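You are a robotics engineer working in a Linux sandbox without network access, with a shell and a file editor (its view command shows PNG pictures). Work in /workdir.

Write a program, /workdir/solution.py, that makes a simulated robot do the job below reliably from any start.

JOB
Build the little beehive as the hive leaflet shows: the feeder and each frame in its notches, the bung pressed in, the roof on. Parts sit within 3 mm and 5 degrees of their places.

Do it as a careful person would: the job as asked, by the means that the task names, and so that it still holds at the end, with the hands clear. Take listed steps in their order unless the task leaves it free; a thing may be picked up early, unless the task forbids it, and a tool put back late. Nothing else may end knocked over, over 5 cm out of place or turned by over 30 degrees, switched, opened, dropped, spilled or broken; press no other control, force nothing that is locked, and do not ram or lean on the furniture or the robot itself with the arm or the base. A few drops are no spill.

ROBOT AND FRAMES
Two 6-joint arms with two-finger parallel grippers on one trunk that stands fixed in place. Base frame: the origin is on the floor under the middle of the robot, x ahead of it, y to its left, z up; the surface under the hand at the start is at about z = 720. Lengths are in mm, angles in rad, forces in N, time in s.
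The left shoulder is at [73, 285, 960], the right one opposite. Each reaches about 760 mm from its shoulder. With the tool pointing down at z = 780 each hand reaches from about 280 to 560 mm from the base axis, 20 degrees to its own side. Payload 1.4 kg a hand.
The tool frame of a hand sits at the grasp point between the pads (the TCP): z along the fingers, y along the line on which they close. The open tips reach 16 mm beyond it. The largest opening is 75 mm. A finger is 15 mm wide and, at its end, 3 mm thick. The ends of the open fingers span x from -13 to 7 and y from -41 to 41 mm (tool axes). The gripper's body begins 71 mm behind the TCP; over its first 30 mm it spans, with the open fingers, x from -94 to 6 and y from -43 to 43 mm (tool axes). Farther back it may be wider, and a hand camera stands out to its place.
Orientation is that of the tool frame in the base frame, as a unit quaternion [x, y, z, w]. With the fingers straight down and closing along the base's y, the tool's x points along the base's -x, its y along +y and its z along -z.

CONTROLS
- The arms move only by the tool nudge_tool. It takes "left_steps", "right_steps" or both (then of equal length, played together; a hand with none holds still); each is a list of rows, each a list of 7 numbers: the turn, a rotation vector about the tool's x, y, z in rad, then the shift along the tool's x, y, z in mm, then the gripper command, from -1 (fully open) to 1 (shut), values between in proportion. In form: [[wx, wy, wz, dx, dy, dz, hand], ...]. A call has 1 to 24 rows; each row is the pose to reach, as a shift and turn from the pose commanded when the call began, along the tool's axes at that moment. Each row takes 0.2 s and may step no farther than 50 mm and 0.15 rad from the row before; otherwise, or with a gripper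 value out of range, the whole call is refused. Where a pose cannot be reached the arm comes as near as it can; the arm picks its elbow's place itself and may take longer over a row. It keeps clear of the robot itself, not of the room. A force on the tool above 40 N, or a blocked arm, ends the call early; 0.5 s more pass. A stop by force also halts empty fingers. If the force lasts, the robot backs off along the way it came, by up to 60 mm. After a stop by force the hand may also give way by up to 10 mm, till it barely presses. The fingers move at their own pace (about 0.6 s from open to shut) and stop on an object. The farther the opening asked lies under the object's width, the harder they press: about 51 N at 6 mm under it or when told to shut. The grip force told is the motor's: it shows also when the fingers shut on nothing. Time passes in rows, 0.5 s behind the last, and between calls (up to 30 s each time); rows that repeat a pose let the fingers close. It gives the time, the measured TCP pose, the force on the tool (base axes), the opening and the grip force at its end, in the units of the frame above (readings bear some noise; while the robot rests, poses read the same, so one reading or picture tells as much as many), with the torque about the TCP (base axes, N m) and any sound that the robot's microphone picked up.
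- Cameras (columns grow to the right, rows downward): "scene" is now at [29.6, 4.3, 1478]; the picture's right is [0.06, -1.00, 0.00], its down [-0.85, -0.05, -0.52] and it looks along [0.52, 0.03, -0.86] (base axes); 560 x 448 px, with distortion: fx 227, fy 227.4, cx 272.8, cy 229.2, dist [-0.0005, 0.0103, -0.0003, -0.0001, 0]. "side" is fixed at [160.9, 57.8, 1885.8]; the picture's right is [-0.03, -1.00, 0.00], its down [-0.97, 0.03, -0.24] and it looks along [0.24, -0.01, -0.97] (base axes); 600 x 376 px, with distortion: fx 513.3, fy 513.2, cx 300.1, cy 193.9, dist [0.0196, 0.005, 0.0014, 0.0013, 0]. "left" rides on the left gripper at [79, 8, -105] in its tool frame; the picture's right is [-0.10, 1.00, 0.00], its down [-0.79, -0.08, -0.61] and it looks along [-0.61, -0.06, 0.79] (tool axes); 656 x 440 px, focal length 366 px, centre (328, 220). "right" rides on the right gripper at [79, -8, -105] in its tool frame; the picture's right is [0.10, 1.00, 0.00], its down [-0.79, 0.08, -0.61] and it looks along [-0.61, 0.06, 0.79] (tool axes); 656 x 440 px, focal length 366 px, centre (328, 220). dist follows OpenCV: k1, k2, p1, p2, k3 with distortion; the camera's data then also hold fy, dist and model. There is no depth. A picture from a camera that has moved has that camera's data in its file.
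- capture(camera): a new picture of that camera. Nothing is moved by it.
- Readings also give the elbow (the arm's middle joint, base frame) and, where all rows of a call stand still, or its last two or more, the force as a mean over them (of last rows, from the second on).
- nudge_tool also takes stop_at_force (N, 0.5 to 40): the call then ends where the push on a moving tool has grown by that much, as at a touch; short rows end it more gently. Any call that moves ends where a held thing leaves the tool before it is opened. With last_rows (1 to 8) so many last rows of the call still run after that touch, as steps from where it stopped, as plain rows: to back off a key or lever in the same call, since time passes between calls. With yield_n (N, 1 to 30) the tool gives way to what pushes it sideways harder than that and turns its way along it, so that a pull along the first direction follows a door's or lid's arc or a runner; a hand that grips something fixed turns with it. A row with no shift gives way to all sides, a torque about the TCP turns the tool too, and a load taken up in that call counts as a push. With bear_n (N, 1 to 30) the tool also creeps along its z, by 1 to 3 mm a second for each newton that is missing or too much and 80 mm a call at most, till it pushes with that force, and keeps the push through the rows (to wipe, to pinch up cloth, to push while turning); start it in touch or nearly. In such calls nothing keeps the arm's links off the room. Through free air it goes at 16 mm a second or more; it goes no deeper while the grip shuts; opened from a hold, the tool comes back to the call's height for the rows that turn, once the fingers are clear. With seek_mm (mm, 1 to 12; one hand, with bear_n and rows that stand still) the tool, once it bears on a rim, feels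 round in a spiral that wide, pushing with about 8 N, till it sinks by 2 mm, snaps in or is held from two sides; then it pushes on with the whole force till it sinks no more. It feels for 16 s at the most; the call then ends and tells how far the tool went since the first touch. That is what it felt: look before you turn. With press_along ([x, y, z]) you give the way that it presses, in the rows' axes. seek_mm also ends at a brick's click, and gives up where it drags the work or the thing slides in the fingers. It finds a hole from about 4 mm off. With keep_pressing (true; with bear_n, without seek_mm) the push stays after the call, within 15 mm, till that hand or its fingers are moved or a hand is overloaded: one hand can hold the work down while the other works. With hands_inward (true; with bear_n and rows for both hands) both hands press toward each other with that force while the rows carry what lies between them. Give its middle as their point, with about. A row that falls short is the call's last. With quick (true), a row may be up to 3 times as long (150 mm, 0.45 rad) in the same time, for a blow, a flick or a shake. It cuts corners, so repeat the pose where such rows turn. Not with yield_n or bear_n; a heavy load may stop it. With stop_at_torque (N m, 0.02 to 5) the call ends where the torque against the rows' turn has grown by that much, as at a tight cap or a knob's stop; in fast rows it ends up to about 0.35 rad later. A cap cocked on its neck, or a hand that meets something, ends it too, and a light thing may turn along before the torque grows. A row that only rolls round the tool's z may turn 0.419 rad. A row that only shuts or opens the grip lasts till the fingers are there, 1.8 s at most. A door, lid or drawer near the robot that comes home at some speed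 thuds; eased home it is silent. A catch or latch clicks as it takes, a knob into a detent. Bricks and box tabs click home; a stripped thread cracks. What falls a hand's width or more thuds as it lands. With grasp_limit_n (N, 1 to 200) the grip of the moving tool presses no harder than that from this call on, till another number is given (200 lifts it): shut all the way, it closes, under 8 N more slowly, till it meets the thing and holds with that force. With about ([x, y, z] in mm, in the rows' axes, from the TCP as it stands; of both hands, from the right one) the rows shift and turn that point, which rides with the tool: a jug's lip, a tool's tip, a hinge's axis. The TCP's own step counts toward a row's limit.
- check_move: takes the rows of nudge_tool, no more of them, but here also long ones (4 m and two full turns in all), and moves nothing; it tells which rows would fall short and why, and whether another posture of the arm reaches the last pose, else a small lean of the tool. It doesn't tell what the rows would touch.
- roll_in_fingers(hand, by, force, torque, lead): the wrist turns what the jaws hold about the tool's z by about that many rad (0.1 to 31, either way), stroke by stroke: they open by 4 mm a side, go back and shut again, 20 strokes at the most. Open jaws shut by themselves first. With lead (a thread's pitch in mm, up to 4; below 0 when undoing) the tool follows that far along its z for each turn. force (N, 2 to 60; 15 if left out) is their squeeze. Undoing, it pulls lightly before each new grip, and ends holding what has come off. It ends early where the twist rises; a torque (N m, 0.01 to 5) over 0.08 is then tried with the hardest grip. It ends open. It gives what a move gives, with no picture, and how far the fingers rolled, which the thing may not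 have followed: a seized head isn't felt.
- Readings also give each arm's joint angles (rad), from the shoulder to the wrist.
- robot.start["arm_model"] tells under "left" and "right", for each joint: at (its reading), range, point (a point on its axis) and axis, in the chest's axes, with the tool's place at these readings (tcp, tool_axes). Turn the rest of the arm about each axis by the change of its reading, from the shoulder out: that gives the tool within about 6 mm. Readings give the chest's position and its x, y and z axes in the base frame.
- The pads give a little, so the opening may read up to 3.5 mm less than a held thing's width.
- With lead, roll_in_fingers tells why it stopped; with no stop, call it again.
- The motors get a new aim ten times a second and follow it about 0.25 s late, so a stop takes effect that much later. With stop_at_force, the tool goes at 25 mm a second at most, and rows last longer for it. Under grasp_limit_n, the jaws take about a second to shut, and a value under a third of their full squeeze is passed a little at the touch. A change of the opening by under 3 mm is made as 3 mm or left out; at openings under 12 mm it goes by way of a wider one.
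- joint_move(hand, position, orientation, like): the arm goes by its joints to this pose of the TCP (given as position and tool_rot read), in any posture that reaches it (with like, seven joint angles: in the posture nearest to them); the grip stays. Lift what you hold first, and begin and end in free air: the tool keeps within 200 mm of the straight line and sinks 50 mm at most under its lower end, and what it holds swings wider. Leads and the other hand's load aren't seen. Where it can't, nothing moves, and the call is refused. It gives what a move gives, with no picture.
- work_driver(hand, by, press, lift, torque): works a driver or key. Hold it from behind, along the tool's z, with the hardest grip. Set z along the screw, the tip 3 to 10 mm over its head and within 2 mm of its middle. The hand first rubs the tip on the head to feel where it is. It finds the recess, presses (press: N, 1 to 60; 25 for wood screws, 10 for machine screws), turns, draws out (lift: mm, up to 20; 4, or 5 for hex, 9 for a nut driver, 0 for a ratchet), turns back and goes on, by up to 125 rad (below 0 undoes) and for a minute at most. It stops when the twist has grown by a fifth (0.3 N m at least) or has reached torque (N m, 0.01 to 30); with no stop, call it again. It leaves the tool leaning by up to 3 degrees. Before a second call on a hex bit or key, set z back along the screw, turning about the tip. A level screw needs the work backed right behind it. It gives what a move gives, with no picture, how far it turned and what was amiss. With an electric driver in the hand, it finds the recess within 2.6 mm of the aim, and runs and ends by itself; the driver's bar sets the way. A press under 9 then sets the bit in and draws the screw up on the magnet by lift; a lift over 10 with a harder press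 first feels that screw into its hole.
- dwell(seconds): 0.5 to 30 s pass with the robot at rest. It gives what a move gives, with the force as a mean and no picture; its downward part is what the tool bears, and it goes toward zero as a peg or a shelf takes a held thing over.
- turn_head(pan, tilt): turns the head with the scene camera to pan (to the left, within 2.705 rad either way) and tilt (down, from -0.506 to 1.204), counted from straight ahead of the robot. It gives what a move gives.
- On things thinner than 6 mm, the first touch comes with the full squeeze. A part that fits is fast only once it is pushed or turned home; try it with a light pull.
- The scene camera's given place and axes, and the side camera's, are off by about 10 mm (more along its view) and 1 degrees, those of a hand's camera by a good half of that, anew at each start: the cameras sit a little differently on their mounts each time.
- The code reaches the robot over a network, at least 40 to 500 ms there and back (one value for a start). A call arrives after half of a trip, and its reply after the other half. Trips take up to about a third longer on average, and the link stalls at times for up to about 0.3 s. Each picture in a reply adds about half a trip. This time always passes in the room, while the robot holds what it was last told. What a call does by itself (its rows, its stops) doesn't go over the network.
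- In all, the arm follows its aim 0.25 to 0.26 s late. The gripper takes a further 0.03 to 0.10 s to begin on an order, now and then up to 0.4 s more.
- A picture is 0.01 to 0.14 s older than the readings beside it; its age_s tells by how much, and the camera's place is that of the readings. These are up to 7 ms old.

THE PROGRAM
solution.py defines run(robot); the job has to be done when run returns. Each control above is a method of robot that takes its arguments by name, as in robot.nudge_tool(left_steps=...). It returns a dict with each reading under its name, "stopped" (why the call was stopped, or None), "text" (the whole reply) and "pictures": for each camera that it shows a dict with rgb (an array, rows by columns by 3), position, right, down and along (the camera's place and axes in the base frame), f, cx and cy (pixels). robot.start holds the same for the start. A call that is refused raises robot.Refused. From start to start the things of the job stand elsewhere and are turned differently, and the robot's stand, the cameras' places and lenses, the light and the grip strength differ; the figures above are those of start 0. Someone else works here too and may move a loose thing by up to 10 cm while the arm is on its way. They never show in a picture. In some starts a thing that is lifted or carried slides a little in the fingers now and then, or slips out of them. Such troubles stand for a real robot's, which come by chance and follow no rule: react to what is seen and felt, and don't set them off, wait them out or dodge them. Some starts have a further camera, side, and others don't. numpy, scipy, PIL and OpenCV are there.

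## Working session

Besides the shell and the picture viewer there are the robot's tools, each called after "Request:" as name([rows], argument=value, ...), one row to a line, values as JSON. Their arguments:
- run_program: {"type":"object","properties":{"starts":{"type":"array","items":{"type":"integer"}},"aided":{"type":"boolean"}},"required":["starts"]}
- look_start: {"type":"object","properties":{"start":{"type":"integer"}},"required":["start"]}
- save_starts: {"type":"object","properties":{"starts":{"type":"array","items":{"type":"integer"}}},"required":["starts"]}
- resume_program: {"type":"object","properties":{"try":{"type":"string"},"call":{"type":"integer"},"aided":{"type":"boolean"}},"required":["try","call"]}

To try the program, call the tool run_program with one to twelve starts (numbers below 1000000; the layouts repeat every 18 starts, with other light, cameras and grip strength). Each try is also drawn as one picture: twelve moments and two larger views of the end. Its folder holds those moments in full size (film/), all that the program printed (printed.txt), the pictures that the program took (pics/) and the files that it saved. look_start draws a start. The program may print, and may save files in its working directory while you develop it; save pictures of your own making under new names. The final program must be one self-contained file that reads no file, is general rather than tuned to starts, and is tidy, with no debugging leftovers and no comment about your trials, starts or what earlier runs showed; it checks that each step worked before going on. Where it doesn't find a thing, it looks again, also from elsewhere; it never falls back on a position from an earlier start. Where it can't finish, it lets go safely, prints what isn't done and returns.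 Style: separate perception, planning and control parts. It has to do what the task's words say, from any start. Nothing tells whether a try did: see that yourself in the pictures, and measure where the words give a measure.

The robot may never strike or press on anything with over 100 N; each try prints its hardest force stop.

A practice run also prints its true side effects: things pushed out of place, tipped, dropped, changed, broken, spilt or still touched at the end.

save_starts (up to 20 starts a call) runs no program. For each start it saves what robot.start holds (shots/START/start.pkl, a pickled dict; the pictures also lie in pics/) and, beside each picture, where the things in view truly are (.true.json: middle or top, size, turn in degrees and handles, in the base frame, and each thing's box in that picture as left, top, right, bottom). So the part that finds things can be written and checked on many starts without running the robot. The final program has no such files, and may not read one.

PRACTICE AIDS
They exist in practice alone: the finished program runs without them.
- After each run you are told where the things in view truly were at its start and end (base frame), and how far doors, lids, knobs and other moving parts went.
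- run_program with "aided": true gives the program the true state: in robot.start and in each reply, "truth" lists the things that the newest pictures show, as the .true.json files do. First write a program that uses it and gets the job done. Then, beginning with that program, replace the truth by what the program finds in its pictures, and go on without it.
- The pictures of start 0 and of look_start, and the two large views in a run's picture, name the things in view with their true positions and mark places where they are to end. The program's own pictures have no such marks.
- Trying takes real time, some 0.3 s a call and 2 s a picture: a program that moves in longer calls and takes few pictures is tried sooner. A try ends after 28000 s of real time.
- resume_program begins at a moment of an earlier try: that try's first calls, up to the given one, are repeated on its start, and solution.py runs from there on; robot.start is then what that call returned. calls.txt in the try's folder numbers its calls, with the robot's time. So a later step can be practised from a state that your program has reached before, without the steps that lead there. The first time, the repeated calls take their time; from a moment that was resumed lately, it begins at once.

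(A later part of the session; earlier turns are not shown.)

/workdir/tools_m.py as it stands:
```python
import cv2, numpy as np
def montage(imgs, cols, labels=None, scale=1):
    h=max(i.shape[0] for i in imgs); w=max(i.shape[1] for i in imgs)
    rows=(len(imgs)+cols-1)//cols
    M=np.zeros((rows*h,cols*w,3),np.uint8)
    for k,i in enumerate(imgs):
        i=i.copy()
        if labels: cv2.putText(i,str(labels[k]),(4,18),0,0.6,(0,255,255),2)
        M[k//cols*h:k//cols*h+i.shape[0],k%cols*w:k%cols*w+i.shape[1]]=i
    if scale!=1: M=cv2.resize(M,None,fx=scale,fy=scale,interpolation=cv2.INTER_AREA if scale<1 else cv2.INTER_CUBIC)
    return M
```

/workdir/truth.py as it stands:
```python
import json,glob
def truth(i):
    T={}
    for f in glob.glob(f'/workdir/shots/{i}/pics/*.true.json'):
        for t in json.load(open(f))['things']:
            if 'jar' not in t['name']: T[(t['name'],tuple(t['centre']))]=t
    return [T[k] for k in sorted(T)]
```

```bash
cd /workdir && cat src/m_hands.py src/n_job.py dev_rec.py dev_seed.py mock.py v/config.py
```

```text
# ======================================================================================
# Control III: taking, passing on and fitting parts
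# ======================================================================================

FINGERTIPS = np.array([(x, y, 15.0) for x in (-10, 5) for y in (-15, 15)])


class Handler:
    def __init__(self, world, arms, eyes, scout):
        self.world, self.arms, self.eyes, self.scout = world, arms, eyes, scout

    def go_to(self, hand, tool, opening=None):
        posture, margin = Space.now(self.world, hand).solve(tool)
        if margin < -0.05:
            raise Mishap(f"the {hand} arm cannot reach its goal")
        self.arms.go(hand, posture, opening)

    # ---- taking

    def confirm(self, hand, name):
        """Looks at a part once more before it is taken; tells if it still lies where it was believed to."""
        world, part = self.world, part_of(name)
        before = world.pose(name)
        world.doubt(name, doubt_about(part.body.middle, 1.5, 1.0))
        picture = self.eyes.shoot(hand)
        self.eyes.see_landmark(hand, picture, [name])
        if not self.eyes.see(hand, picture, name, FAIR_FIT if world.holder[name] in SIDE else SURE_FIT):
            if world.holder[name] in SIDE:
                raise Mishap(f"the {name} is not seen in the other hand")
            views, zone = [View(world, hand, picture)], around(middle_of(world, name), 130)
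            sightings = self.scout.sight(name, views, zone, [before])
            if not sightings or sightings[0].rating < 0.5 or offset_of(name, sightings[0].T, before) > 6:
                self.scout.settle(name, hand, views, zone, sightings)
                return False
            self.eyes.see(hand, picture, name, 0.45)
        return offset_of(name, world.pose(name), before) < 12

    def take(self, hand, name, grasp):
        """Grips a part; tells if it did, or if the part was found elsewhere and a new plan is needed."""
        world, arms, giver = self.world, self.arms, self.world.holder[name]
        self.go_to(hand, world.pose(name) @ grasp.T @ shift(z=-APPROACH), grasp.opening)
        if abs(world.width[hand] - grasp.opening) > 2.5:
            arms.fingers(hand, grasp.opening)
        if not self.confirm(hand, name):
            return False
        tool = world.pose(name) @ grasp.T
        near = min(grasp.depth + 12, APPROACH - 8)
        arms.line(hand, tool @ shift(z=-near))
        arms.line_up(hand, tool, -tool[:3, 2], FINGERTIPS, 1.5, near - 8)
        arms.line(hand, tool @ shift(z=-3), step=6.0, stop_at_force=14)
        if arms.stray(hand, tool, -tool[:3, 2], FINGERTIPS)[1] > 8:
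            arms.line(hand, tool @ shift(z=-APPROACH))
            raise Mishap(f"the {hand} fingers met something on their way to the {name}")
        arms.line(hand, tool, step=6.0)
        arms.line_up(hand, tool, -tool[:3, 2], FINGERTIPS, 2.0, 0.0)
        arms.fingers(hand, 0)
        if not -4.5 < world.width[hand] - grasp.width < 3.5:
            arms.fingers(hand, grasp.opening)
            arms.line(hand, tool @ shift(z=-APPROACH))
            world.doubt(name, doubt_about(grasp.T, 5, 5))
            raise Mishap(f"the {hand} fingers did not close on the {name} as they should")
        if giver in SIDE:
            arms.fingers(giver, min(world.width[giver] + 20, OPEN_WIDTH))
        world.hand_to(name, hand, doubt_about(grasp.T, (0.7, 4, 0.7), (4, 1.5, 4)))
        world.take_fact(hand, name, inverse(grasp.T), doubt_about(grasp.T, (20, 0.7, 20), (1, 20, 1)))
        if giver in SIDE:
            arms.line(giver, world.pose(giver) @ shift(z=-APPROACH))
        return True

    def check_load(self, hand, *others):
        """Looks how the held part lies in the fingers now; tells which of the other parts were seen too."""
        world, name = self.world, self.world.held(hand)
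        self.feel_load(hand)
        picture = self.eyes.shoot(hand)
        seen = {other: self.eyes.see(hand, picture, other) for other in others}
        for mm, degrees in ((1.0, 1.5), (5, 8), (12, 20)):
            world.doubt(name, doubt_about(inverse(world.value[name]), (mm, 0.1, mm), (0.2, degrees, 0.2)))
            if self.eyes.see(hand, picture, name, 0.62 if mm == 1 else 0.5) is not False:
                return seen
        raise Mishap(f"the {name} is not seen in the {hand} hand")

    def feel_load(self, hand):
        if self.world.held(hand) and self.world.width[hand] < 4:
            raise Mishap(f"the {self.world.held(hand)} has slipped out of the {hand} hand")

    def lift(self, hand, height):
        stopped = self.arms.line(hand, shift(z=height) @ self.world.pose(hand), step=14.0)
        if stopped:
            raise Mishap(f"the {hand} arm was stopped while it lifted: {stopped}")
        self.check_load(hand)

    # ---- letting go

    def release(self, hand, opening, holder, doubt):
        world = self.world
        world.hand_to(world.held(hand), holder, doubt)
        self.arms.fingers(hand, opening)
        world.strain(hand, False)
        self.arms.line(hand, world.pose(hand) @ shift(z=-APPROACH))

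    def set_down(self, hand, grasp, stop):
        """Puts the held part down on the way, to be taken anew."""
        world, name = self.world, self.world.held(hand)
        self.go_to(hand, shift(z=stop.rise) @ stop.T @ inverse(world.value[name]))
        self.check_load(hand)
        tool = stop.T @ inverse(world.value[name])
        self.arms.line(hand, shift(z=12) @ tool)
        for _ in range(2):
            self.arms.line(hand, shift(z=-2) @ tool, step=5.0, stop_at_force=10)
        self.release(hand, grasp.opening, None, doubt_about(part_of(name).body.middle, 2, 2))

    def post_watcher(self, hand, name, tool):
        """Sets the free hand's camera where it sees the held part and its seat together; tells if it could."""
        world, seat, watcher = self.world, SEATS[name], OTHER[hand]
        body, place = part_of(name).body, world.pose(seat.base) @ seat.place
        points = [apply(place, np.array([x, y, z])) for x in (body.low[0], body.high[0]) for y in (body.low[1], body.high[1])
                  for z in (seat.watched - 25, seat.watched + 40)]
        postures = Space(world, hand, ()).solve(np.array([tool, tool @ shift(z=-APPROACH - 15)]))[0]
        wish = Wish(np.array(points), 150 + body.radius, (0.7, 0.5 * SIDE[hand], -0.6), world.pile("floor") + [name],
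                    avoid=[body for q in postures for body in arm_bodies(world, hand, q)])
        try:
            self.scout.place_camera(watcher, wish)
        except Mishap:
            return False
        return True

    def look_at_seat(self, hand, watched):
        name = self.world.held(hand)
        self.check_load(hand, SEATS[name].base)
        if watched:
            picture = self.eyes.shoot(OTHER[hand])
            for part in (SEATS[name].base, name):
                self.eyes.see(OTHER[hand], picture, part)

    def install(self, hand, grasp, stop):
        """Brings the held part down into its place and lets it go there."""
        world, arms, name = self.world, self.arms, self.world.held(hand)
        seat, part = SEATS[name], part_of(name)
        place = inverse(world.pose(seat.base)) @ stop.T

        def tool(height):
            return world.pose(seat.base) @ shift(z=height) @ place @ inverse(world.value[name])

        def outline():
            return apply(world.value[name], part.body.corners)

        hover = max(stop.rise, seat.entry + 18)
        self.go_to(hand, tool(hover))
        watched = self.post_watcher(hand, name, tool(0))
        self.look_at_seat(hand, watched)
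        arms.line_up(hand, tool(0), UP, outline(), 4.0, hover - 6)
        arms.line(hand, tool(seat.entry + 10))
        arms.line_up(hand, tool(0), UP, outline(), 2.0, seat.entry + 5)
        self.look_at_seat(hand, watched)
        arms.line_up(hand, tool(0), UP, outline(), seat.play, seat.entry)
        height, stalls = np.inf, 0
        while height > 1.2 and stalls < 2:
            arms.line(hand, tool(-2.5), step=5.0, stop_at_force=seat.force)
            world.strain(hand, True)
            self.look_at_seat(hand, watched)
            before, (across, height) = height, misfit(world, name)
            stalls += height > before - 1.0
        if height > 3.0 or across > 3.0:
            world.strain(hand, False)
            self.lift(hand, hover - height)
            raise Mishap(f"the {name} did not go into its place")
        self.release(hand, grasp.opening, seat.base, doubt_about(part.body.middle, 1.2, 1.0))
        return watched
# ======================================================================================
# The job
# ======================================================================================

class Builder:
    def __init__(self, robot):
        self.world = World()
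        self.arms, self.eyes = Arms(robot, self.world), Eyes(robot, self.world)
        self.scout = Scout(self.world, self.arms, self.eyes)
        self.handler = Handler(self.world, self.arms, self.eyes, self.scout)

    def advance(self, name):
        """Plans the part's way from where it is now, and does the next thing on it; tells if that was the last."""
        world, handler, seat = self.world, self.handler, SEATS[name]
        goals = [world.pose(seat.base) @ seat.place @ T for T in part_of(name).alike]
        way = Itinerary(world, name, goals)
        legs = way.plan()
        if legs is None:
            raise Mishap(f"the {name} is out of reach")
        hand, grasp, stop = legs[0]
        postures = Space(world, hand, ()).solve(np.array([world.pose(name), stop.T]) @ grasp.T)[0]
        self.arms.park(OTHER[hand], postures)
        if world.holder[name] != hand:
            if handler.take(hand, name, grasp):
                handler.lift(hand, way.stops[0].rise)
        elif len(legs) == 1:
            watched = handler.install(hand, grasp, stop)
            return self.inspect([hand] + [OTHER[hand]] * watched, name)
        elif stop.in_air:
            handler.go_to(hand, stop.T @ grasp.T)
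            handler.check_load(hand)
            handler.take(legs[1][0], name, legs[1][1])
        else:
            handler.set_down(hand, grasp, stop)
        return False

    def inspect(self, hands, name):
        seen = False
        for hand in hands:
            picture = self.eyes.shoot(hand)
            self.eyes.see(hand, picture, SEATS[name].base)
            seen |= bool(self.eyes.see(hand, picture, name))
        across, height = misfit(self.world, name)
        return seen and across < 2.5 and height < 2.5

    def fit(self, name):
        for _ in range(10):
            try:
                if self.advance(name):
                    return True
            except Mishap as mishap:
                print(mishap)
        return False


def run(robot):
    builder = Builder(robot)
    builder.scout.survey()
    for name in SEATS:
        if not builder.fit(name):
            print("Not done:", name)
            break
    for hand in SIDE:
        builder.arms.park(hand)
# ---- development only: records every picture with the belief before it, and logs the steps
import pickle, time as _time, resource, traceback
_LOG=open('log.txt','w'); _TR=open('trace.txt','w'); _N=[0]; _T0=_time.time(); _R=[None]
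np.set_printoptions(precision=1,suppress=True,linewidth=200)
DEG=np.array([1,1,1,57.3,57.3,57.3])
_print=print
def log(*a): _print(*a,file=_LOG,flush=True)
def print(*a): log('PRINT',*a); _print(*a)
class _Rec:
    def __init__(s,r): s.r=r; s.start=r.start; s.calls=0; s.t=0; s.Refused=r.Refused; _R[0]=s; s.cmd={h:pose(r.start[h+'_position'],Rotation.from_quat(r.start[h+'_tool_rot']).as_matrix()) for h in SIDE}
    def capture(s,**k):
        s.calls+=1; s.last=s.r.capture(**k); return s.last
    def __getattr__(s,n):
        def f(**k):
            s.calls+=1; r=getattr(s.r,n)(**k); s.t=r.get('t',s.t)
            extra=[l for l in r['text'].split('\n') if not l.startswith(('t:','left','right','chest','head')) and l.strip()]
            extra=[l[:110] for l in extra if not l.startswith('stopped')]
            if r.get('stopped') or extra: log('  NOTE',s.calls,(r['stopped'] or '')[:80],extra,r['left_force'],r['right_force'])
            for h in SIDE:
                if h+'_steps' in k:
                    M=pose(r[h+'_position'],Rotation.from_quat(r[h+'_tool_rot']).as_matrix()); v=k[h+'_steps'][-1]
                    s.cmd[h]=s.cmd[h]@from_twist(np.r_[v[3:6],v[:3]]) if not r.get('stopped') else M
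                    C=s.cmd[h]
                    _print(s.calls,h[0],len(k[h+'_steps']),'t%.1f'%s.t,M[:3,3],'lead',C[:3,3]-M[:3,3],np.degrees(Rotation.from_matrix(C[:3,:3]@M[:3,:3].T).as_rotvec()),'F',np.array(r[h+'_force']),'w',r[h+'_width'],r[h+'_grasp_force'],'STOP'*bool(r.get('stopped')),file=_TR,flush=True)
            return r
        return f
def _wrap(c,n,post):
    f=getattr(c,n)
    def g(self,*a,**k):
        r=f(self,*a,**k); post(self,r,*a,**k); return r
    setattr(c,n,g)
def _shot(self,p,hand):
    _N[0]+=1; r=self.robot.last; d=dict(r['pictures'][hand]); d['rgb']=cv2.imencode('.png',d['rgb'])[1]
    pickle.dump(dict(hand=hand,world=self.world.__dict__,data=d,truth=r.get('truth')),open('s%03d.pkl'%_N[0],'wb'))
    log('shot',_N[0],hand,'call',self.robot.calls,'t %.0f real %.0f cpu %.0f mem %d'%(self.robot.t,_time.time()-_T0,_time.process_time(),resource.getrusage(0).ru_maxrss/1000))
_wrap(Eyes,'shoot',_shot)
_fit=fit_body; _M=[None]
def fit_body(p,b,T,*a,**k): m=_fit(p,b,T,*a,**k); _M[0]=(m,T); return m
_wrap(Eyes,'see',lambda s,r,h,p,n,*a: log('   see',n,r,'%.2f n%d'%(_M[0][0].score,_M[0][0].count),to_twist(inverse(_M[0][1])@_M[0][0].T)*DEG))
_wrap(Eyes,'spot',lambda s,r,h,p,n,*a: log('   spot',n,r))
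_wrap(Scout,'sight',lambda s,R,n,*a: log('  sight',n,*['%.2f:%.0f(%d,%d,%d|%d/%d)'%(x.rating,x.weight,*apply(x.T,part_of(n).body.middle),yaw_of(x.T),tilt_of(x.T)) for x in R[:1]+[x for x in R if x.differs(R[0])][:2]]))
_wrap(Itinerary,'plan',lambda s,L: log('PLAN',s.name,L and ['%s%s w%d t%d'%(h[0],'~'*st.in_air,g.width,tilt_of(st.T@g.T@DOWN)) for h,g,st in L],'%.1f'%getattr(s,'cost',0)))
_wrap(Arms,'fingers',lambda s,r,h,w,**k: log('  fingers',h,w,s.world.width[h],s.reply[h+'_grasp_force'],s.reply[h+'_force']))
_wrap(Arms,'line_up',lambda s,r,h,T,b,P,*a: log('  line_up',r,np.array(s.stray(h,T,b,P)),'call',s.robot.calls))
_wrap(Arms,'go',lambda s,r,h,q,*a: log('  go',h,s.world.pose(h)[:3,3],'call',s.robot.calls))
_mis=misfit
def misfit(w,n):
    r=_mis(w,n); T,C=w.relative(SEATS[n].base,n); log('  misfit',n,np.array(r),'sd',np.sqrt(np.diag(C))*DEG,T[:3,3]); return r
_run=run
def run(robot):
    try: _run(_Rec(robot))
    except Exception: log(traceback.format_exc()); _print('CRASH')
# ---- development only (aided runs): seeds the parts from the truth, and fits only some of them
_TRUE=pickle.load(open('/workdir/v/truth18.pkl','rb')); _CFG={}; exec(open('/workdir/v/config.py').read(),_CFG)
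def _layout(start):
    T={t['name']:np.array(t['middle'] if 'middle' in t else t['centre'],float) for t in start['truth']}
    key={'hive box':'box','hive roof':'roof','crown board':'crown','syrup feeder':'feeder','cork bung':'bung'}
    return int(np.argmin([sum(np.linalg.norm(T[k]-apply(P[n],PARTS[n].body.middle)) for k,n in key.items() if k in T) for P in _TRUE]))
_survey=Scout.survey
def _seeded(s):
    i=_layout(_R[0].start); P=_TRUE[i]; w=s.world; todo=_CFG['TODO'].get(i); log('LAYOUT',i,todo)
    for k in list(SEATS):
        if todo and k not in todo: del SEATS[k]
    if i in _CFG['SURVEY']: return _survey(s)
    for h in SIDE: s.arms.park(h)
    w.put('floor',P['floor'],spread((3,3,.3),(.1,.1,1)))
    for n in ('rack','box','roof','crown','feeder','slide','bung'): w.put(n,P[n],doubt_about(PARTS[n].body.middle,3,1 if n=='rack' else 2.5))
    for n,y in zip(FRAMES,NOTCHES): w.put(n,shift(0,y,RACK_LEDGE),spread((1.5,.7,.3),.7),on='rack',holder='rack')
    w.surveyed=True
    s.anchor('right'); s.view_of('right',Wish(apply(P['rack'],PARTS['stock'].body.corners),370,(.6,0,-.8))); s.arms.park('right')
    s.anchor('left'); s.view_of('left',Wish(apply(P['box'],PARTS['box'].body.corners),350,(.6,0,-.8)))
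Scout.survey=_seeded
# offline logic test: kinematic robot, perception faked from the truth.  mock.py layout[,..] [parts..]
import sys,os,pickle,time,glob,traceback
for f in sorted(glob.glob('/workdir/src/*.py')): exec(compile(open(f).read(),f,'exec'))
np.set_printoptions(precision=1,suppress=True,linewidth=200)
TRUE=pickle.load(open('/workdir/v/truth18.pkl','rb')); VERB=os.environ.get('V')
def say(*a):
    if VERB: print('   ',*a,flush=True)
class Mock:
    class Refused(Exception): pass
    def __init__(s,i):
        s.rng=r=np.random.default_rng(i); s.P={k:v.copy() for k,v in TRUE[i%18].items() if k!='stock'}; s.t=0; s.calls=0
        for n in s.P:   # rest on whatever is below
            if n in('slide','roof','crown','feeder','bung','box') and not (n=='feeder' and s.P[n][2,3]>803):
                low=apply(s.P[n],part_of(n).body.corners)[:,2].min(); s.P[n][2,3]+=max(0,720-low)
        s.off={h:r.normal(size=6)*np.radians([1,1,1.2,1.8,1.8,1.8]) for h in SIDE}; s.base={h:shoulder(h)@from_twist(r.normal(size=6)*[4,4,3,.006,.006,.006]) for h in SIDE}
        s.mount={h:CAMERA_MOUNT[h]@from_twist(r.normal(size=6)*[3,3,3,.008,.008,.008]) for h in SIDE}
        s.told={'left':shift(274,13,984)@DOWN,'right':shift(286,-270,1022)@DOWN}; s.cmd=dict(s.told); s.w={h:75.0 for h in SIDE}; s.hold={}; s.hits={}
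        s.start=s.reply(None)
    def links(s,h,told=None):
        q=joint_angles(shoulder(h),s.told[h] if told is None else told)
        return link_poses(s.base[h],q+s.off[h]+FLEX*gravity_torques(link_poses(shoulder(h),q),*((part_of(s.hold[h][0]).mass,apply(s.hold[h][1],part_of(s.hold[h][0]).body.middle)) if h in s.hold else ())))
    def reply(s,stopped):
        r=dict(t=s.t,stopped=stopped,text='',pictures={})
        for h in SIDE: r.update({h+'_position':s.told[h][:3,3].copy(),h+'_tool_rot':Rotation.from_matrix(s.told[h][:3,:3]).as_quat(),h+'_width':s.w[h],h+'_force':[0,0,0],h+'_grasp_force':50.0*(h in s.hold)})
        return r
    def extent(s,h,T):
        back,front=-9,5; pts=np.array([(x,y,z) for x,z in ((0,13),(0,8),(-8,6),(3,4),(-8,0)) for y in np.arange(-s.w[h]/2-.01,s.w[h]/2+.2,.2)]); best=None
        for n,P in s.P.items():
            if n in('rack','floor'): continue
            loc=apply(inverse(P)@T,pts); ins=np.min([so.depth(loc) for so in part_of(n).body.solids],0)<0
            if ins.any() and (best is None or ins.sum()>best[0]): best=(ins.sum(),n,pts[ins,1].min(),pts[ins,1].max())
        return best
    def nudge_tool(s,left_steps=None,right_steps=None,**o):
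        s.calls+=1; h='left' if left_steps else 'right'; rows=left_steps or right_steps; C=s.cmd[h]; last=pose(); stopped=None
        assert 1<=len(rows)<=24
        for v in rows:
            D=from_twist(np.r_[v[3:6],v[:3]]); mm,deg=gap(last,D); assert mm<=50 and deg<=8.59,(mm,deg); last=D; s.t+=.2
            q=joint_angles(shoulder(h),C@D); qc=np.clip(q,JOINT_LOW,JOINT_HIGH); T=link_poses(shoulder(h),qc)[-1]
            if gap(T,C@D)[0]>8: s.hits['limit '+h]=round(max(s.hits.get('limit '+h,0),gap(T,C@D)[0]))
            L=s.links(h,T); held=s.hold.get(h,(None,))[0]; both=held and s.hold.get(OTHER[h],(None,))[0]==held
            if held and not both:
                P=L[-1]@s.hold[h][1]; pts=apply(P,part_of(held).skin); old=apply(s.P[held],part_of(held).skin)
                seat=SEATS.get(held); floor=719.5
                if seat:
                    S=s.P[seat.base]@seat.place; e=apply(P,part_of(held).body.middle)-apply(S,part_of(held).body.middle)
                    if np.hypot(*e[:2])<6: floor=apply(S,part_of(held).skin)[:,2].min()-.3
                if pts[:,2].min()<floor and pts[:,2].min()<old[:,2].min():
                    k=np.clip((old[:,2].min()-floor)/(old[:,2].min()-pts[:,2].min()),0,1); T=blend(s.told[h],T,k); L=s.links(h,T); P=L[-1]@s.hold[h][1]; stopped='touch' if o else None
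                s.P[held]=P
                for n,Q in s.P.items():
                    if n!=held and not(held=='roof' and n not in('floor','rack')) and not(held=='bung' and n=='crown'):
                        d=distances(pts,[(part_of(n).body,Q)],5.0).min()
                        if d<-3.1: s.hits[f'{held}>{n}']=round(min(s.hits.get(f'{held}>{n}',0),d),1)
            s.told[h]=T; s.cmd[h]=T
            balls=arm_balls(round(s.w[h])); pts=np.einsum('nij,nj->ni',L[balls[:,0].astype(int)][:,:3,:3],balls[:,1:4])+L[balls[:,0].astype(int)][:,:3,3]
            Lo=s.links(OTHER[h])
            for n,B in [(n,[(part_of(n).body,Q)]) for n,Q in s.P.items() if n!=held]+[('table',[(TABLE_TOP,pose())]),('around',[(SURROUNDINGS,s.P['floor'])]),('arm',[(gripper_body(round(s.w[OTHER[h]])),Lo[-1])]+[(b,Lo[k]) for k,b in LINK_BODIES])]:
                d=(distances(pts,B,balls[:,4]+5)-balls[:,4]).min()
                if d<-1 and n!='bung': s.hits[f'{h[0]}>{n}']=round(min(s.hits.get(f'{h[0]}>{n}',0),d),1); say('HIT',h,n,d,'call',s.calls,[f.name for f in traceback.extract_stack()[2:-3]])
            want=(1-v[6])*37.5
            if want>s.w[h]+1:
                s.hold.pop(h,None); s.w[h]=want
            elif h not in s.hold and want<s.w[h]-1:
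                e=s.extent(h,L[-1])
                if e and want<e[3]-e[2]:
                    G=inverse(L[-1])@s.P[e[1]]; k=np.argmax(np.abs(G[1,:3])); ax=G[:3,k]*np.sign(G[1,k])
                    if e[1]!='bung': G=from_twist(np.r_[0,0,0,np.cross(ax,Y)])@G
                    G=shift(y=-(e[2]+e[3])/2)@G; s.hold[h]=(e[1],G); s.P[e[1]]=L[-1]@G; s.w[h]=75.; e2=s.extent(h,L[-1]); s.w[h]=e2[3]-e2[2] if e2 and e2[1]==e[1] else e[3]-e[2]
                else: s.w[h]=want
            if stopped: break
        s.t+=.7
        return s.reply(stopped)
    def capture(s,camera):
        s.calls+=1; C=s.told[camera]@CAMERA_MOUNT[camera]
        return dict(pictures={camera:dict(rgb=np.zeros((440,656,3),np.uint8),f=366,cx=328,cy=220,position=C[:3,3],right=C[:3,0],down=C[:3,1],along=C[:3,2],
            true=(inverse(s.links(camera)[-1]@s.mount[camera]),{k:v.copy() for k,v in s.P.items()},inverse(s.mount[camera])))})
_init=Picture.__init__
def init(s,d): _init(s,d); s.true=d['true']
Picture.__init__=init
def candidates(p,body):
    back,P,tool=p.true
    return [back@T@A for n,T in {**P,'stock':P['rack']}.items() if part_of(n).body is body for A in part_of(n).alike] or [tool]
def fit_body(p,body,T,cov,screens=(),starts=0):
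    G=min(candidates(p,body),key=lambda G:gap(G,T)[0]+2*gap(G,T)[1]); o=Outline(p,body,T,screens); v=to_twist(inverse(T)@G)
    if len(o)<8: return Match(T)
    if v@np.linalg.solve(cov+spread(.7,.3),v)>40: return Match(T,np.zeros((10,10)),np.zeros(10),.3,len(o),0)
    o=Outline(p,body,G,screens); J=o.jacobian(G)[1]; hits=np.bincount(body.edge[o.index])[body.edge[o.index]]; w=.6/(.5+.08*hits); e=np.random.normal(size=len(o))*.4
    return Match(G,J.T@(J*w[:,None]),J.T@(w*e),.85,len(o),1)
def search(views,name,rests,low,high,guesses=(),fits=6):
    out=[]; part=part_of(name)
    for n in views[-1].picture.true[1]:
        if part_of(n) is not part_of('rack' if name=='stock' else name): continue
        best=max(views,key=lambda v:len(Outline(v.picture,part.body,v.picture.true[0]@v.picture.true[1][n],v.arms))); G=best.picture.true[0]@views[-1].picture.true[1][n]
        m=fit_body(best.picture,part.body,G,spread(1,1),best.arms); T=best.camera@G
        if m.count>25 and (np.array(low)-90<T[:2,3]).all() and (T[:2,3]<np.array(high)+90).all() and not is_taken(views[0].world,name,T):
            x=Sighting(name,T,doubt_about(part.body.middle,1.5,1)); x.hits,x.count,x.match=.85*m.count,m.count,m; out.append(x)
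    return out
_plan=Itinerary.plan
def plan(s,*a,**k):
    t=time.time(); L=_plan(s,*a,**k); txt=L and ' '.join('%s%s(w%d t%d)'%(h[0],'~'*st.in_air,g.width,tilt_of(st.T@g.T@DOWN)) for h,g,st in L)
    say('PLAN',s.name,txt,'%.1fs'%(time.time()-t)); PL.setdefault(s.name,txt); return L
Itinerary.plan=plan
_print=print; MSG=[]
def print(*a,**k):
    if VERB: _print(*a,**k)
    elif not k: MSG.append(' '.join(map(str,a)))
if os.environ.get('PRE'): exec(open(os.environ['PRE']).read())
if __name__=='__main__':
    if sys.argv[2:]:
        for k in list(SEATS):
            if k not in sys.argv[2:]: del SEATS[k]
    for i in map(int,sys.argv[1].split(',')):
        PL={}; MSG.clear(); np.random.seed(i); m=Mock(i); t=time.time()
        try: run(m)
        except Exception: _print(traceback.format_exc())
        bad={n:round(float(e)) for n,se in SEATS.items() if (e:=offset_of(n,m.P[n],m.P[se.base]@se.place))>3}
        _print(f'== {i} sim {m.t:.0f} cpu {time.time()-t:.0f} calls {m.calls} bad {bad} hits',{k:float(v) for k,v in m.hits.items()},'\n   ',{k:v for k,v in PL.items() if v is None or ') ' in v or os.environ.get('ALL')},'\n   ',list(dict.fromkeys(MSG)),flush=True)
TODO={0:['box','slide','feeder'],7:['box','frame 1','frame 2','frame 5'],9:['box','slide','crown','roof'],13:['box','crown','bung','roof'],3:['box','feeder','crown','bung'],11:['box','slide']}
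SURVEY={0,11}
```

```bash
cd /workdir && cat src/d_match.py src/f_search.py
```

```text
# ======================================================================================
# Perception I: fitting a body's edges to one picture
# ======================================================================================

BINS = 12


class Picture:
    """A camera picture, its lens, and maps of the nearest edge of each direction."""

    def __init__(self, data):
        self.rgb = data["rgb"]
        self.size = np.array(self.rgb.shape[1::-1])
        self.f = float(data["f"])
        self.centre = np.array([data["cx"], data["cy"]]) - 0.5
        self.lens = np.zeros(4)
        axes = np.array([data["right"], data["down"], data["along"]]).T
        self.told_pose = pose(data["position"], Rotation.from_matrix(axes).as_matrix())
        self.log = cv2.GaussianBlur(np.log(self.rgb.astype(np.float32) + 25), (0, 0), 0.6)
        self._maps = None

    def project(self, points):
        """Pixels of points; the lens's errors are its scale, its centre and its radial bend."""
        ray = points[..., :2] / np.maximum(points[..., 2:], 1.0)
        spread = np.minimum(ray[..., :1] ** 2 + ray[..., 1:] ** 2, 2.0)
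        return ray * (self.f * (1 + self.lens[0] + self.lens[3] * spread)) + (self.centre + self.lens[1:3])

    def inside(self, pixels, border=3):
        return ((pixels > border) & (pixels < self.size - 1 - border)).all(-1)

    def index(self, pixels):
        column = np.clip(pixels[..., 0] + 0.5, 0, self.size[0] - 1).astype(np.int32)
        return np.clip(pixels[..., 1] + 0.5, 0, self.size[1] - 1).astype(np.int32), column

    @property
    def maps(self):
        """Per direction and pixel: the way (x, y) to the nearest edge, and its strength."""
        if self._maps is None:
            y, x = np.mgrid[-5:6, -5:6]
            normals = [(np.cos(a), np.sin(a)) for a in np.arange(BINS) * np.pi / BINS]
            slopes = []
            for nx, ny in normals:
                across, along = x * nx + y * ny, y * nx - x * ny
                kernel = across * np.exp(-across ** 2 / 1.1 - along ** 2 / 9.0)
                slope = cv2.filter2D(self.log, -1, (kernel / (kernel * across).sum()).astype(np.float32))
                slopes.append(np.sqrt(np.einsum("ijk,ijk->ij", slope, slope)))
            strongest = np.max(slopes, axis=0)
            self.faint = float(np.clip(2.0 * np.percentile(strongest[::4, ::4], 25), 0.02, 0.06))
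            grid = np.dstack(np.meshgrid(*map(np.arange, self.size))).astype(np.float32)
            self._maps = np.zeros((BINS, *strongest.shape, 3), np.float16)
            for out, slope, (nx, ny) in zip(self._maps, slopes, normals):
                before, after = (cv2.warpAffine(slope, np.float32([[1, 0, s * nx], [0, 1, s * ny]]), tuple(self.size),
                                                borderMode=cv2.BORDER_REPLICATE) for s in (1, -1))
                edge = (slope > before) & (slope >= after) & (slope > 0.88 * strongest) & (slope > 0.8 * self.faint)
                edge[0, 0] = True
                _, label = cv2.distanceTransformWithLabels((~edge).astype(np.uint8), cv2.DIST_L2, 5,
                                                           labelType=cv2.DIST_LABEL_PIXEL)
                a, b, c = before[edge], slope[edge], after[edge]
                offset = np.clip(0.5 * (a - c) / np.minimum(a - 2 * b + c, -1e-9), -0.5, 0.5)
                table = np.c_[grid[edge] + offset[:, None] * [nx, ny], b * b / (b * b + self.faint ** 2)]
                nearest = table.astype(np.float32)[label - 1]
                nearest[..., :2] -= grid
                out[:] = nearest
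        return self._maps

    def nearest_edge(self, pixels, bins):
        rows, columns = self.index(pixels)
        found = self.maps[bins, rows, columns].astype(float)
        return found[..., :2] + np.stack([columns, rows], -1) - pixels, found[..., 2]

    def edge_offsets(self, pixels, normals, sigma):
        """Sub-pixel way along each normal to the edges near by, with a weight and a match score."""
        reach = np.ceil(3 * sigma + 1)
        steps = np.arange(-reach - 0.5, reach + 0.51, 0.5)
        line = pixels[:, None] + steps[:, None] * normals[:, None]
        tangents = normals[:, None, ::-1] * [-1, 1]
        profile = sum(cv2.remap(self.log, (line + k * tangents).astype(np.float32), None, cv2.INTER_LINEAR,
                                borderMode=cv2.BORDER_REPLICATE) for k in range(-2, 3)) / 5
        slope = np.linalg.norm(profile[:, 2:] - profile[:, :-2], axis=2)
        a, b, c = slope[:, :-2], slope[:, 1:-1], slope[:, 2:]
        way = steps[2:-2] + np.clip(0.25 * (a - c) / np.minimum(a - 2 * b + c, -1e-9), -0.5, 0.5)
        weight = ((b > a) & (b >= c)) * b * b / (b * b + self.faint ** 2) * np.exp(-way ** 2 / (2 * sigma ** 2))
        total = weight.sum(1)
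        return (weight * way).sum(1) / (total + 1e-9), total / (total + 0.25), weight.max(1)


def direction_bins(normals):
    return np.round(np.arctan2(normals[..., 1], normals[..., 0]) * BINS / np.pi).astype(int) % BINS


def unscreened(points, keep, screens):
    """Strikes from `keep` those points (given in the camera) that the screens hide."""
    for screen, S, grow in screens:
        back = inverse(S)
        if keep.any():
            keep[keep] = ~screen.hides(apply(back, points[keep]), back[:3, 3], grow, start=2.5)
    return keep


class Outline:
    """The edge points of a body that a picture should show, about evenly spread over it."""

    def __init__(self, picture, body, T, screens=(), spacing=4.0):
        index = body.visible(inverse(T)[:3, 3])
        points = apply(T, body.points[index])
        pixels = picture.project(points)
        step = picture.project(points + body.along[index] @ T[:3, :3].T) - pixels
        length = np.linalg.norm(step, axis=1)
        keep = (points[:, 2] > 20) & picture.inside(pixels)
        keep &= (index * 0.618034) % 1 < length * body.spacing / spacing
        keep = unscreened(points, keep, screens)
        self.index = index[keep]
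        self.points = body.points[self.index]
        self.pixels, self.lengths = pixels[keep], length[keep] * body.spacing
        self.normals = unit(step[keep])[:, ::-1] * [-1, 1]
        self.picture = picture

    def __len__(self):
        return len(self.index)

    def jacobian(self, T):
        """Pixels, and their motion along the normals per twist of the body and per error of the lens."""
        p, n, f = apply(T, self.points), self.normals, self.picture.f
        ray = p[:, :2] / p[:, 2:]
        outward = (n * ray).sum(1)
        a = np.c_[n, -outward] * (f / p[:, 2:]) @ T[:3, :3]
        return self.picture.project(p), np.c_[a, np.cross(self.points, a),
                                              f * outward, n, f * outward * (ray ** 2).sum(1)]


class Match:
    """A fitted pose in the camera, what the picture alone tells of it, and how well it fits."""

    def __init__(self, T, information=None, pull=None, score=0.0, count=0, merit=-np.inf):
        self.T, self.information, self.pull = T, information, pull
        self.score, self.count, self.merit = score, count, merit


def scatter_fit(picture, outline, T, covariance, starts):
    """Twists of T that fit best, found by running many starts to their nearest edges at once."""
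    J = outline.jacobian(T)[1][:, :6]
    spread = np.sqrt(np.median(np.einsum("ni,ij,nj->n", J, covariance, J)))
    twists = np.random.default_rng(0).normal(size=(starts, 6)) @ np.linalg.cholesky(covariance).T * 1.2
    twists[0] = 0
    prior, bins = np.linalg.inv(covariance), direction_bins(outline.normals)
    pairs = (J[:, :, None] * J[:, None]).reshape(-1, 36)
    widest = np.clip(0.6 * spread, 1.5, 7)
    for step, sigma in enumerate(np.r_[widest, np.geomspace(widest, 1.3, 9), 1.1]):
        poses = np.tile(np.eye(4), (len(twists), 1, 1))
        poses[:, :3, :3], poses[:, :3, 3] = Rotation.from_rotvec(twists[:, 3:]).as_matrix(), twists[:, :3]
        pixels = picture.project(apply(T @ poses, outline.points))
        way, strength = picture.nearest_edge(pixels, bins)
        error = (way * outline.normals).sum(-1)
        weight = strength * np.exp(-(error ** 2 + 0.2 * (way ** 2).sum(-1)) / (2.4 * sigma ** 2))
        weight *= picture.inside(pixels, 0)
        merit = 0.3 * weight.sum(1) - 0.5 * np.einsum("ki,ij,kj->k", twists, prior, twists)
        noise = 8 * sigma
        H = (weight @ pairs).reshape(-1, 6, 6) / noise + prior
        twists = twists + 1.3 * np.linalg.solve(H, ((weight * error) @ J / noise - twists @ prior)[..., None])[..., 0]
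        if step in (4, 7):
            twists = twists[np.argsort(-merit)[:max(8, len(twists) // 2)]]
    best = []
    for twist in twists[np.argsort(-merit)]:
        if len(best) < 3 and all(np.sqrt(np.mean((J @ (twist - other)) ** 2)) > 1.0 for other in best):
            best.append(twist)
    return best


def polish_fit(picture, body, T, expected, covariance, screens):
    """Sub-pixel fit from T on, held near the expected pose by its covariance."""
    prior = np.linalg.inv(covariance)
    for step, sigma in enumerate((2.0, 1.5, 1.2, 1.0, 1.0, 0.8, 0.8)):
        if step in (0, 3):
            outline = Outline(picture, body, T, screens)
            if len(outline) < 8:
                return Match(T)
        pixels, J = outline.jacobian(T)
        error, weight, score = picture.edge_offsets(pixels, outline.normals, sigma)
        hits = np.bincount(body.edge[outline.index], weight)[body.edge[outline.index]]
        weight = weight / (0.5 + 0.12 * hits)
        information, pull = J.T @ (J * weight[:, None]), J.T @ (weight * error)
        off = to_twist(inverse(expected) @ T)
        match = Match(T, information, pull, score.mean(), len(outline),
                      0.3 * (score - 0.3).sum() - 0.5 * off @ prior @ off)
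        T = T @ from_twist(1.2 * np.linalg.solve(information[:6, :6] + prior, pull[:6] - prior @ off))
    return match


def fit_body(picture, body, T, covariance, screens=(), starts=120):
    """Best fit of the body near the pose T (in the camera), whose twist has this covariance."""
    outline = Outline(picture, body, T, screens)
    if len(outline) > 350:
        outline = Outline(picture, body, T, screens, spacing=4.0 * len(outline) / 300)
    if len(outline) < 8:
        return Match(T)
    fits = [polish_fit(picture, body, T @ from_twist(twist), T, covariance, screens)
            for twist in scatter_fit(picture, outline, T, covariance, starts)]
    return max(fits, key=lambda match: match.merit)
# ======================================================================================
# Perception III: searching pictures for a part that may lie anywhere
# ======================================================================================

CELL = 3.0


def colour_map(picture, material):
    """How well each pixel's hue suits a material, judged against the wood that fills most of the picture."""
    log = cv2.GaussianBlur(np.log(picture.rgb.astype(np.float32) + 6), (0, 0), 1.2)
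    red, yellow = log[..., 0] - log[..., 1], log[..., 1] - log[..., 2]
    wooden = (red > 0.15) & (yellow > 0.25) & (picture.rgb[..., 0] > 70)
    if wooden.sum() > 500:
        red, yellow = red - np.median(red[wooden]), yellow - np.median(yellow[wooden])
    else:
        red, yellow = red - 0.35, yellow - 0.5
    lead = {"paint": -red - 0.25, "metal": np.minimum(-yellow - 0.08, red + 0.45), "comb": yellow - 0.25}[material]
    return (0.5 + 0.5 * np.tanh(lead / 0.1)) * (picture.rgb.max(2) > 25)


class View:
    """A picture with its camera's pose and the arms that stood in its way."""

    def __init__(self, world, hand, picture):
        self.world, self.hand, self.picture = world, hand, picture
        self.camera, J = world.camera(hand)
        if "floor" in world.holder:
            J = seen_from(world.frame("floor"), (self.camera, J))[1]
        self.back, self.doubt = inverse(self.camera), J @ world.P @ J.T + spread(1.0, 0.15)
        self.arms = [(body, self.back @ T, 2.0) for body, T in arm_bodies(world, hand)[:1]]
        self.arms += [(body, self.back @ T, 6.0) for body, T in arm_bodies(world, OTHER[hand])]
        self.eye = self.camera[:3, 3]
        self.colour = functools.lru_cache(maxsize=None)(functools.partial(colour_map, picture))

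    def screens(self, name):
        """All that may hide a part: bodies, their poses in the camera, and how far to keep from their outlines."""
        return self.arms + [(part_of(other).body, self.back @ self.world.pose(other), 0.3)
                            for other in self.world.holder if other != name]

    def shows(self, points, name=None):
        """Which points in the room are in the picture and not hidden."""
        seen = apply(self.back, points)
        return unscreened(seen, (seen[:, 2] > 20) & self.picture.inside(self.picture.project(seen), 15), self.screens(name))

    def colours(self, name, T):
        """How well each of a part's coloured faces that are in sight shows its colour."""
        part = part_of(name)
        points = np.reshape([point for point, _ in part.patches], (-1, 3))
        seen = apply(T, points)
        pixels = self.picture.project(seen)
        shown = unscreened(seen, (seen[:, 2] > 20) & self.picture.inside(pixels), self.screens(name))
        shown &= ~part.body.hides(points, inverse(T)[:3, 3])
        rows, columns = self.picture.index(pixels)
        return [self.colour(part.patches[k][1])[rows[k], columns[k]] for k in np.flatnonzero(shown)]

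    def evidence(self, name):
        """Per direction and pixel, how much nearer an edge of no other known thing is than usual; and where arms are."""
        near = (m[..., 2] * np.exp(-(m[..., 0] ** 2 + m[..., 1] ** 2) / 12.0) for m in map(np.float32, self.picture.maps))
        evidence = np.array([n - 0.6 * cv2.blur(n, (25, 25)) for n in near])
        covered = np.zeros(evidence.shape[1:], np.uint8)
        for body, S, _ in self.screens(name):
            if body.spacing:
                outline = Outline(self.picture, body, S, spacing=0.1)
                for (u, v), (a, b), number in zip(outline.pixels, outline.normals, direction_bins(outline.normals)):
                    cv2.line(evidence[number], (int(u + 3 * b), int(v - 3 * a)), (int(u - 3 * b), int(v + 3 * a)), 0, 5)
            else:
                for corners in (apply(S, solid.corners) for solid in body.solids):
                    if (corners[:, 2] > 5).any():
                        hull = cv2.convexHull(np.clip(self.picture.project(corners), -3000, 3000).astype(np.int32))
                        cv2.fillConvexPoly(covered, hull, 1)
        return evidence, cv2.dilate(covered, np.ones((7, 7), np.uint8)) > 0


def top_features(part, rest):
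    """Edge points (with their directions) and colour patches that show from above when the part lies so."""
    body = part.body
    eyes = [apply(inverse(rest), np.array([400.0 * a, 400.0 * b, 1000])) for a in BOTH for b in BOTH]
    votes = sum(np.bincount(body.visible(eye), minlength=len(body.points)) for eye in eyes)
    index = np.flatnonzero(votes >= 3)
    index = index[np.argsort((index * 0.618034) % 1)[:110]]
    patches = [(apply(rest, point), material) for point, material in part.patches
               if not any(body.hides(point[None], eye)[0] for eye in eyes)]
    return apply(rest, body.points[index]), body.along[index] @ rest[:3, :3].T, patches


def kept(method):
    """Keeps a method's results in its object."""
    def wrapper(self, *arguments):
        if (method, arguments) not in self.kept:
            self.kept[method, arguments] = method(self, *arguments)
        return self.kept[method, arguments]

    return wrapper


class Sweep:
    """Tries a part at every turn and every place between two corners, in several views at once."""

    def __init__(self, views, name, low, high):
        self.views, self.part = views, part_of(name)
        self.evidence = [view.evidence(name) for view in views]
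        self.border = int(self.part.body.radius / CELL) + 2
        self.xs, self.ys = (np.arange(low[k] - self.border * CELL, high[k] + self.border * CELL, CELL) for k in (0, 1))
        self.ground = np.dstack([*np.meshgrid(self.xs, self.ys, indexing="ij"), np.zeros((len(self.xs), len(self.ys)))])
        self.kept = {}

    @kept
    def level(self, z):
        """For each view: rays to the places at a height, their pixels, and which of them show."""
        out = []
        for view, (_, covered) in zip(self.views, self.evidence):
            seen = apply(view.back, self.ground + z * UP).astype(np.float32)
            pixels = view.picture.project(seen)
            index = tuple(map(np.int16, view.picture.index(pixels)))
            shown = (seen[..., 2] > 20) & view.picture.inside(pixels) & ~covered[index]
            out.append((seen[..., :2] / np.maximum(seen[..., 2:], 1), index, shown))
        return out

    def pooled(self, z, values):
        shown = [shown for _, _, shown in self.level(z)]
        return ((sum(v * s for v, s in zip(values, shown)) + 0.05) / (sum(shown) + 0.5)).astype(np.float32)

    @kept
    def edges(self, z, heading, slope):
        values = []
        for view, (evidence, _), (ray, index, _) in zip(self.views, self.evidence, self.level(z)):
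            way = view.back[:3, :3] @ (turn("z", heading) @ turn("y", -slope))[:3, 0]
            values.append(evidence[(direction_bins((way[:2] - ray * way[2])[..., ::-1] * [-1, 1]), *index)])
        return self.pooled(z, values)

    @kept
    def colours(self, z, material):
        return self.pooled(z, [view.colour(material)[index] for view, (_, index, _) in zip(self.views, self.level(z))])

    def window(self, layer, point):
        i, j = (self.border + np.round(point[:2] / CELL)).astype(int)
        return layer[i:i + len(self.xs) - 2 * self.border, j:j + len(self.ys) - 2 * self.border]

    def best(self, rest, count):
        """The best poses of the part, lying so, each with its score."""
        rest = pose(-apply(rest, self.part.body.middle) * [1, 1, 0]) @ rest
        points, along, patches = top_features(self.part, rest)
        turns = len(self.part.alike) if rest[2, 2] ** 2 > 0.99 else 1
        yaws = np.arange(0, 360 / turns, min(15, 1.3 * np.degrees(1 / self.border)))
        scores = []
        for R in (turn("z", yaw)[:3, :3] for yaw in yaws):
            score = 0
            for point, way in zip(points @ R.T, along @ R.T):
                heading, slope = np.round(np.degrees([np.arctan2(way[1], way[0]), np.arcsin(np.clip(way[2], -1, 1))]) / 15)
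                slope *= -1 if heading % 24 >= 12 else 1
                score += self.window(self.edges(5 * round(point[2] / 5), 15 * (heading % 12), 15 * slope), point)
            score /= len(points)
            for point, material in patches:
                score += 0.3 / len(patches) * self.window(self.colours(10 * round(point[2] / 10), material), R @ point)
            scores.append(score)
        best, which = np.max(scores, 0), np.argmax(scores, 0)
        peaks = np.argwhere(best >= cv2.dilate(best, np.ones((7, 7), np.uint8)))
        return [(best[i, j], shift(self.xs[self.border + i], self.ys[self.border + j]) @ turn("z", yaws[which[i, j]]) @ rest)
                for i, j in peaks[np.argsort(-best[tuple(peaks.T)])[:count]]]


def lying_doubt(part, T, mm=3.0, degrees=2.5):
    """Covariance of a part that was found lying at about T: it may stand on a board or lean on its edge."""
    level = inverse(T) @ pose(apply(T, part.body.middle))
    return doubt_about(level, (mm, mm, min(5.0, 2.5 * part.wobble)), (part.wobble, part.wobble, degrees))


class Sighting:
    """A guess of a part's pose, fitted to one view after the other and rated by them all."""

    def __init__(self, name, T, covariance):
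        self.name, self.T, self.covariance = name, T, covariance
        self.hits, self.count, self.colours, self.match = 0.0, 0, [], None

    def add(self, view):
        A = adjoint(inverse(self.T) @ view.camera)
        slip = A @ view.doubt @ A.T
        T = view.back @ self.T
        if not self.count:
            slip = self._less_lateral(slip, T)
        self.match = match = fit_body(view.picture, part_of(self.name).body, T, self.covariance + slip,
                                      view.screens(self.name), starts=250 if np.trace(slip[3:, 3:]) > 1e-3 else 80)
        if match.count:
            told = match.information[:6, :6]
            gain = self.covariance @ np.linalg.inv(np.eye(6) + told @ (self.covariance + slip))
            if match.score > 0.45:
                self.T = self.T @ from_twist(gain @ (match.pull[:6] + told @ to_twist(inverse(T) @ match.T)))
                self.covariance = self.covariance - 0.85 * gain @ told @ self.covariance
            outline = Outline(view.picture, part_of(self.name).body, match.T, view.screens(self.name), spacing=0.1)
            share = np.minimum(outline.lengths / 4, 1)
            self.hits += share @ view.picture.edge_offsets(outline.pixels, outline.normals, 0.9)[2]
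            self.count += share.sum()
            self.colours += view.colours(self.name, match.T)
        return self

    def _less_lateral(self, slip, T):
        """A guess made from a picture lies about right across that picture, wherever its camera truly was."""
        middle = part_of(self.name).body.middle
        ray = unit(middle - inverse(T)[:3, 3])
        H = np.vstack([skew(ray) @ np.c_[np.eye(3), -skew(middle)] / 3.0, np.r_[0, 0, 0, self.T[2, :3]] / 0.03])
        return slip - slip @ H.T @ np.linalg.solve(H @ slip @ H.T + np.eye(4), H @ slip)

    @property
    def rating(self):
        """How well the part fits, from 0 to about 1."""
        return (self.hits + 0.3 * 25) / (self.count + 25) + 0.25 * (sum(self.colours) + 1.2) / (len(self.colours) + 2) - 0.15

    @property
    def weight(self):
        """How much speaks for the guess, all told."""
        return (self.rating - 0.45) * (self.count + 25)

    def differs(self, other):
        part = part_of(self.name)
        apart = np.linalg.norm(apply(self.T, part.body.middle) - apply(other.T, part.body.middle))
        return apart > 20 or min(gap(self.T, other.T @ T)[1] for T in part.alike) > 30


def is_taken(world, name, T):
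    """Whether another known thing fills the room that this one would take at T."""
    body = part_of(name).body
    return (distances(apply(T, body.box_middles), scenery(world, [name]), 1.0) < -2).mean() > 0.4


def search(views, name, rests, low, high, guesses=(), fits=6):
    """Sightings of a part that suit the views, the best first."""
    part, sweep = part_of(name), Sweep(views, name, low, high)
    found = sorted((entry for rest in rests for entry in sweep.best(rest, fits)), key=lambda entry: -entry[0])
    guesses = [*guesses, *[T for _, T in found if not is_taken(views[0].world, name, T)][:fits]]

    def sight(T):
        sighting = Sighting(name, T, lying_doubt(part, T))
        for view in sorted(views, key=lambda v: -len(Outline(v.picture, part.body, v.back @ T, v.arms))):
            sighting.add(view)
        return sighting

    sightings = sorted(map(sight, guesses), key=lambda sighting: -sighting.weight)
    sightings += [sight(best.T @ T) for best in sightings[:1] for T in part.lookalikes]
    sightings = [s for s in sightings if apply(s.T, part.body.corners)[:, 2].min() > TABLE - 9]
    return sorted(sightings, key=lambda sighting: -sighting.weight)
```

```bash
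cd /workdir && cat reach.py show.py lib.py; ls runs; ls runs/013* | head -30
```

```text
from lib import *
TRUE=pickle.load(open('/workdir/v/truth18.pkl','rb'))
def world_for(i,name):
    P=TRUE[i]; w=World(); w.surveyed=True
    for h in SIDE: w.read(h,shift(270,300*SIDE[h],1100)@DOWN); w.width[h]=75.
    w.put('floor',P['floor'],spread(1,1)); w.put('rack',P['rack'],spread(1,1)); done=True
    for n,s in SEATS.items():
        if n==name: done=False
        T=w.pose(s.base)@s.place if done else P[n].copy()
        if not done and n not in FRAMES and T[2,3]<800: T[2,3]+=max(0,720-apply(T,part_of(n).body.corners)[:,2].min())
        w.put(n,T,spread(1,1))
    return w
def best(w,name,T,grasps,hands=SIDE,app=(0,15,35)):
    out=[]; bodies=obstacles(w,[name]); G=np.array([g.T for g in grasps]); part=part_of(name)
    for h in hands:
        sp=Space(w,h,bodies+[(part.body,T)]*(name!='bung')); q,m=sp.solve(T@G); m=np.minimum(m,sp.solve(shift(z=25)@T@G)[1])
        for k in np.argsort(-m):
            if m[k]<0: break
            g=grasps[k]; c=sp.clearance(sp.solve(np.array([T@g.T@shift(z=-d) for d in app]))[0],g.opening,8.).min()
            if c>1: out.append((h[0],round(float(m[k]),2),g.tag,round(float(c),1)))
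            if len(out)>=(3 if h=='left' else 6): break
    return out
def fam(tip,across,down,width,pitches,shifts,room,roll=0,yaw=0):
    out=[]
    for p in pitches:
        for s in shifts:
            for g in pinches(tip,across,down,width,(p,),(s,),room):
                c=np.array(tip,float)-8*np.array(down); al=np.cross(across,down)
                M=pose(c)@from_twist(np.r_[0,0,0,np.radians(yaw)*np.array(down)])@from_twist(np.r_[0,0,0,np.radians(roll)*al])@pose(-c)
                g.T=pose(-np.array(down)*abs(np.sin(np.radians(roll)))*(width/2+room-3))@M@g.T; g.tag=(p,s,roll,yaw); out.append(g)
    return out
if __name__=='__main__':
  for i in range(18):
    w=world_for(i,'roof'); T=w.pose('roof'); S=w.pose('box')@SEATS['roof'].place
    G=fam((0,0,48),X,-UP,14.2,range(-35,91,5),(0,12,-12,22,-22,30,-30,36,-36),10)
    print(i,'roof',T[:3,3].round(),'yaw %d'%yaw_of(T),'floor',S[:2,3].round(),'\n   pick',best(w,'roof',T,G)[:2],'\n   place',best(w,'roof',S,G)[:4])
# show.py out cols scale run n...   : pictures with the belief after them (next shot's world is not used) drawn in
from lib import *
out,cols,scale,run=sys.argv[1],int(sys.argv[2]),float(sys.argv[3]),sys.argv[4]; I=[];L=[]
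for n in map(int,sys.argv[5:]):
    w,h,p=load(run,n); v=View(w,h,p)
    I.append(overlay(v,[] if os.environ.get('RAW') else [(k,v.back@w.pose(k)) for k in w.holder],scale)); L.append('%d %s'%(n,h))
cv2.imwrite('v/'+out+'.png',montage(I,cols,L,1.0))
import sys,pickle,glob,os,time,json
for f in sorted(glob.glob('/workdir/src/*.py')): exec(compile(open(f).read(),f,'exec'))
from tools_m import montage
from truth import truth
np.set_printoptions(precision=2,suppress=True,linewidth=170)
DEG=np.array([1,1,1,57.3,57.3,57.3])
NAME={'hive floor':'floor','hive box':'box','entrance slide':'slide','syrup feeder':'feeder','comb frame':'frame','crown board':'crown','cork bung':'bung','hive roof':'roof','frame board':'rack'}
def overlay(view,items,scale=1.0):
    im=cv2.resize(view.picture.rgb[...,::-1],None,fx=scale,fy=scale,interpolation=cv2.INTER_CUBIC)
    for n,T,*c in items:
        for u in (Outline(view.picture,part_of(n).body,T,view.screens(n),spacing=3).pixels+.5)*scale-.5: cv2.circle(im,tuple((u*16).astype(int)),14,c[0] if c else (255,0,255),-1,cv2.LINE_AA,4)
    return np.ascontiguousarray(im[::-1,::-1])
def load(run,n):
    d=pickle.load(open(glob.glob('/workdir/runs/%s'%run)[0]+'/s%03d.pkl'%n,'rb'))
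    w=World.__new__(World); w.__dict__.update(d['world']); dd=dict(d['data']); dd['rgb']=cv2.imdecode(dd['rgb'],1)
    p=Picture(dd); p.lens=w.value[d['hand'],'lens'].copy(); return w,d['hand'],p
002_start3
003_start0
005_start0
006_start11
006_start15
006_start2
006_start3
006_start5
007_start0
008_start1
009_start0
009_start4
009_start7
010_start20
010_start21
010_start24
010_start26
010_start29
010_start30
010_start33
010_start35
011_start0
011_start3
011_start7
011_start9
012_start0
012_start7
013_start0
013_start11
013_start13
013_start3
013_start7
013_start9
014_start1
014_start2
015_start0
016_start3
016_start5
runs/013_start0:
calls.txt
film
film.png
log.txt
pics
printed.txt
s001.pkl
s002.pkl
s003.pkl
s004.pkl
s005.pkl
s006.pkl
s007.pkl
s008.pkl
s009.pkl
s010.pkl
s011.pkl
s012.pkl
s013.pkl
s014.pkl
s015.pkl
s016.pkl
s017.pkl
s018.pkl
s019.pkl
s020.pkl
s021.pkl
s022.pkl
s023.pkl
```

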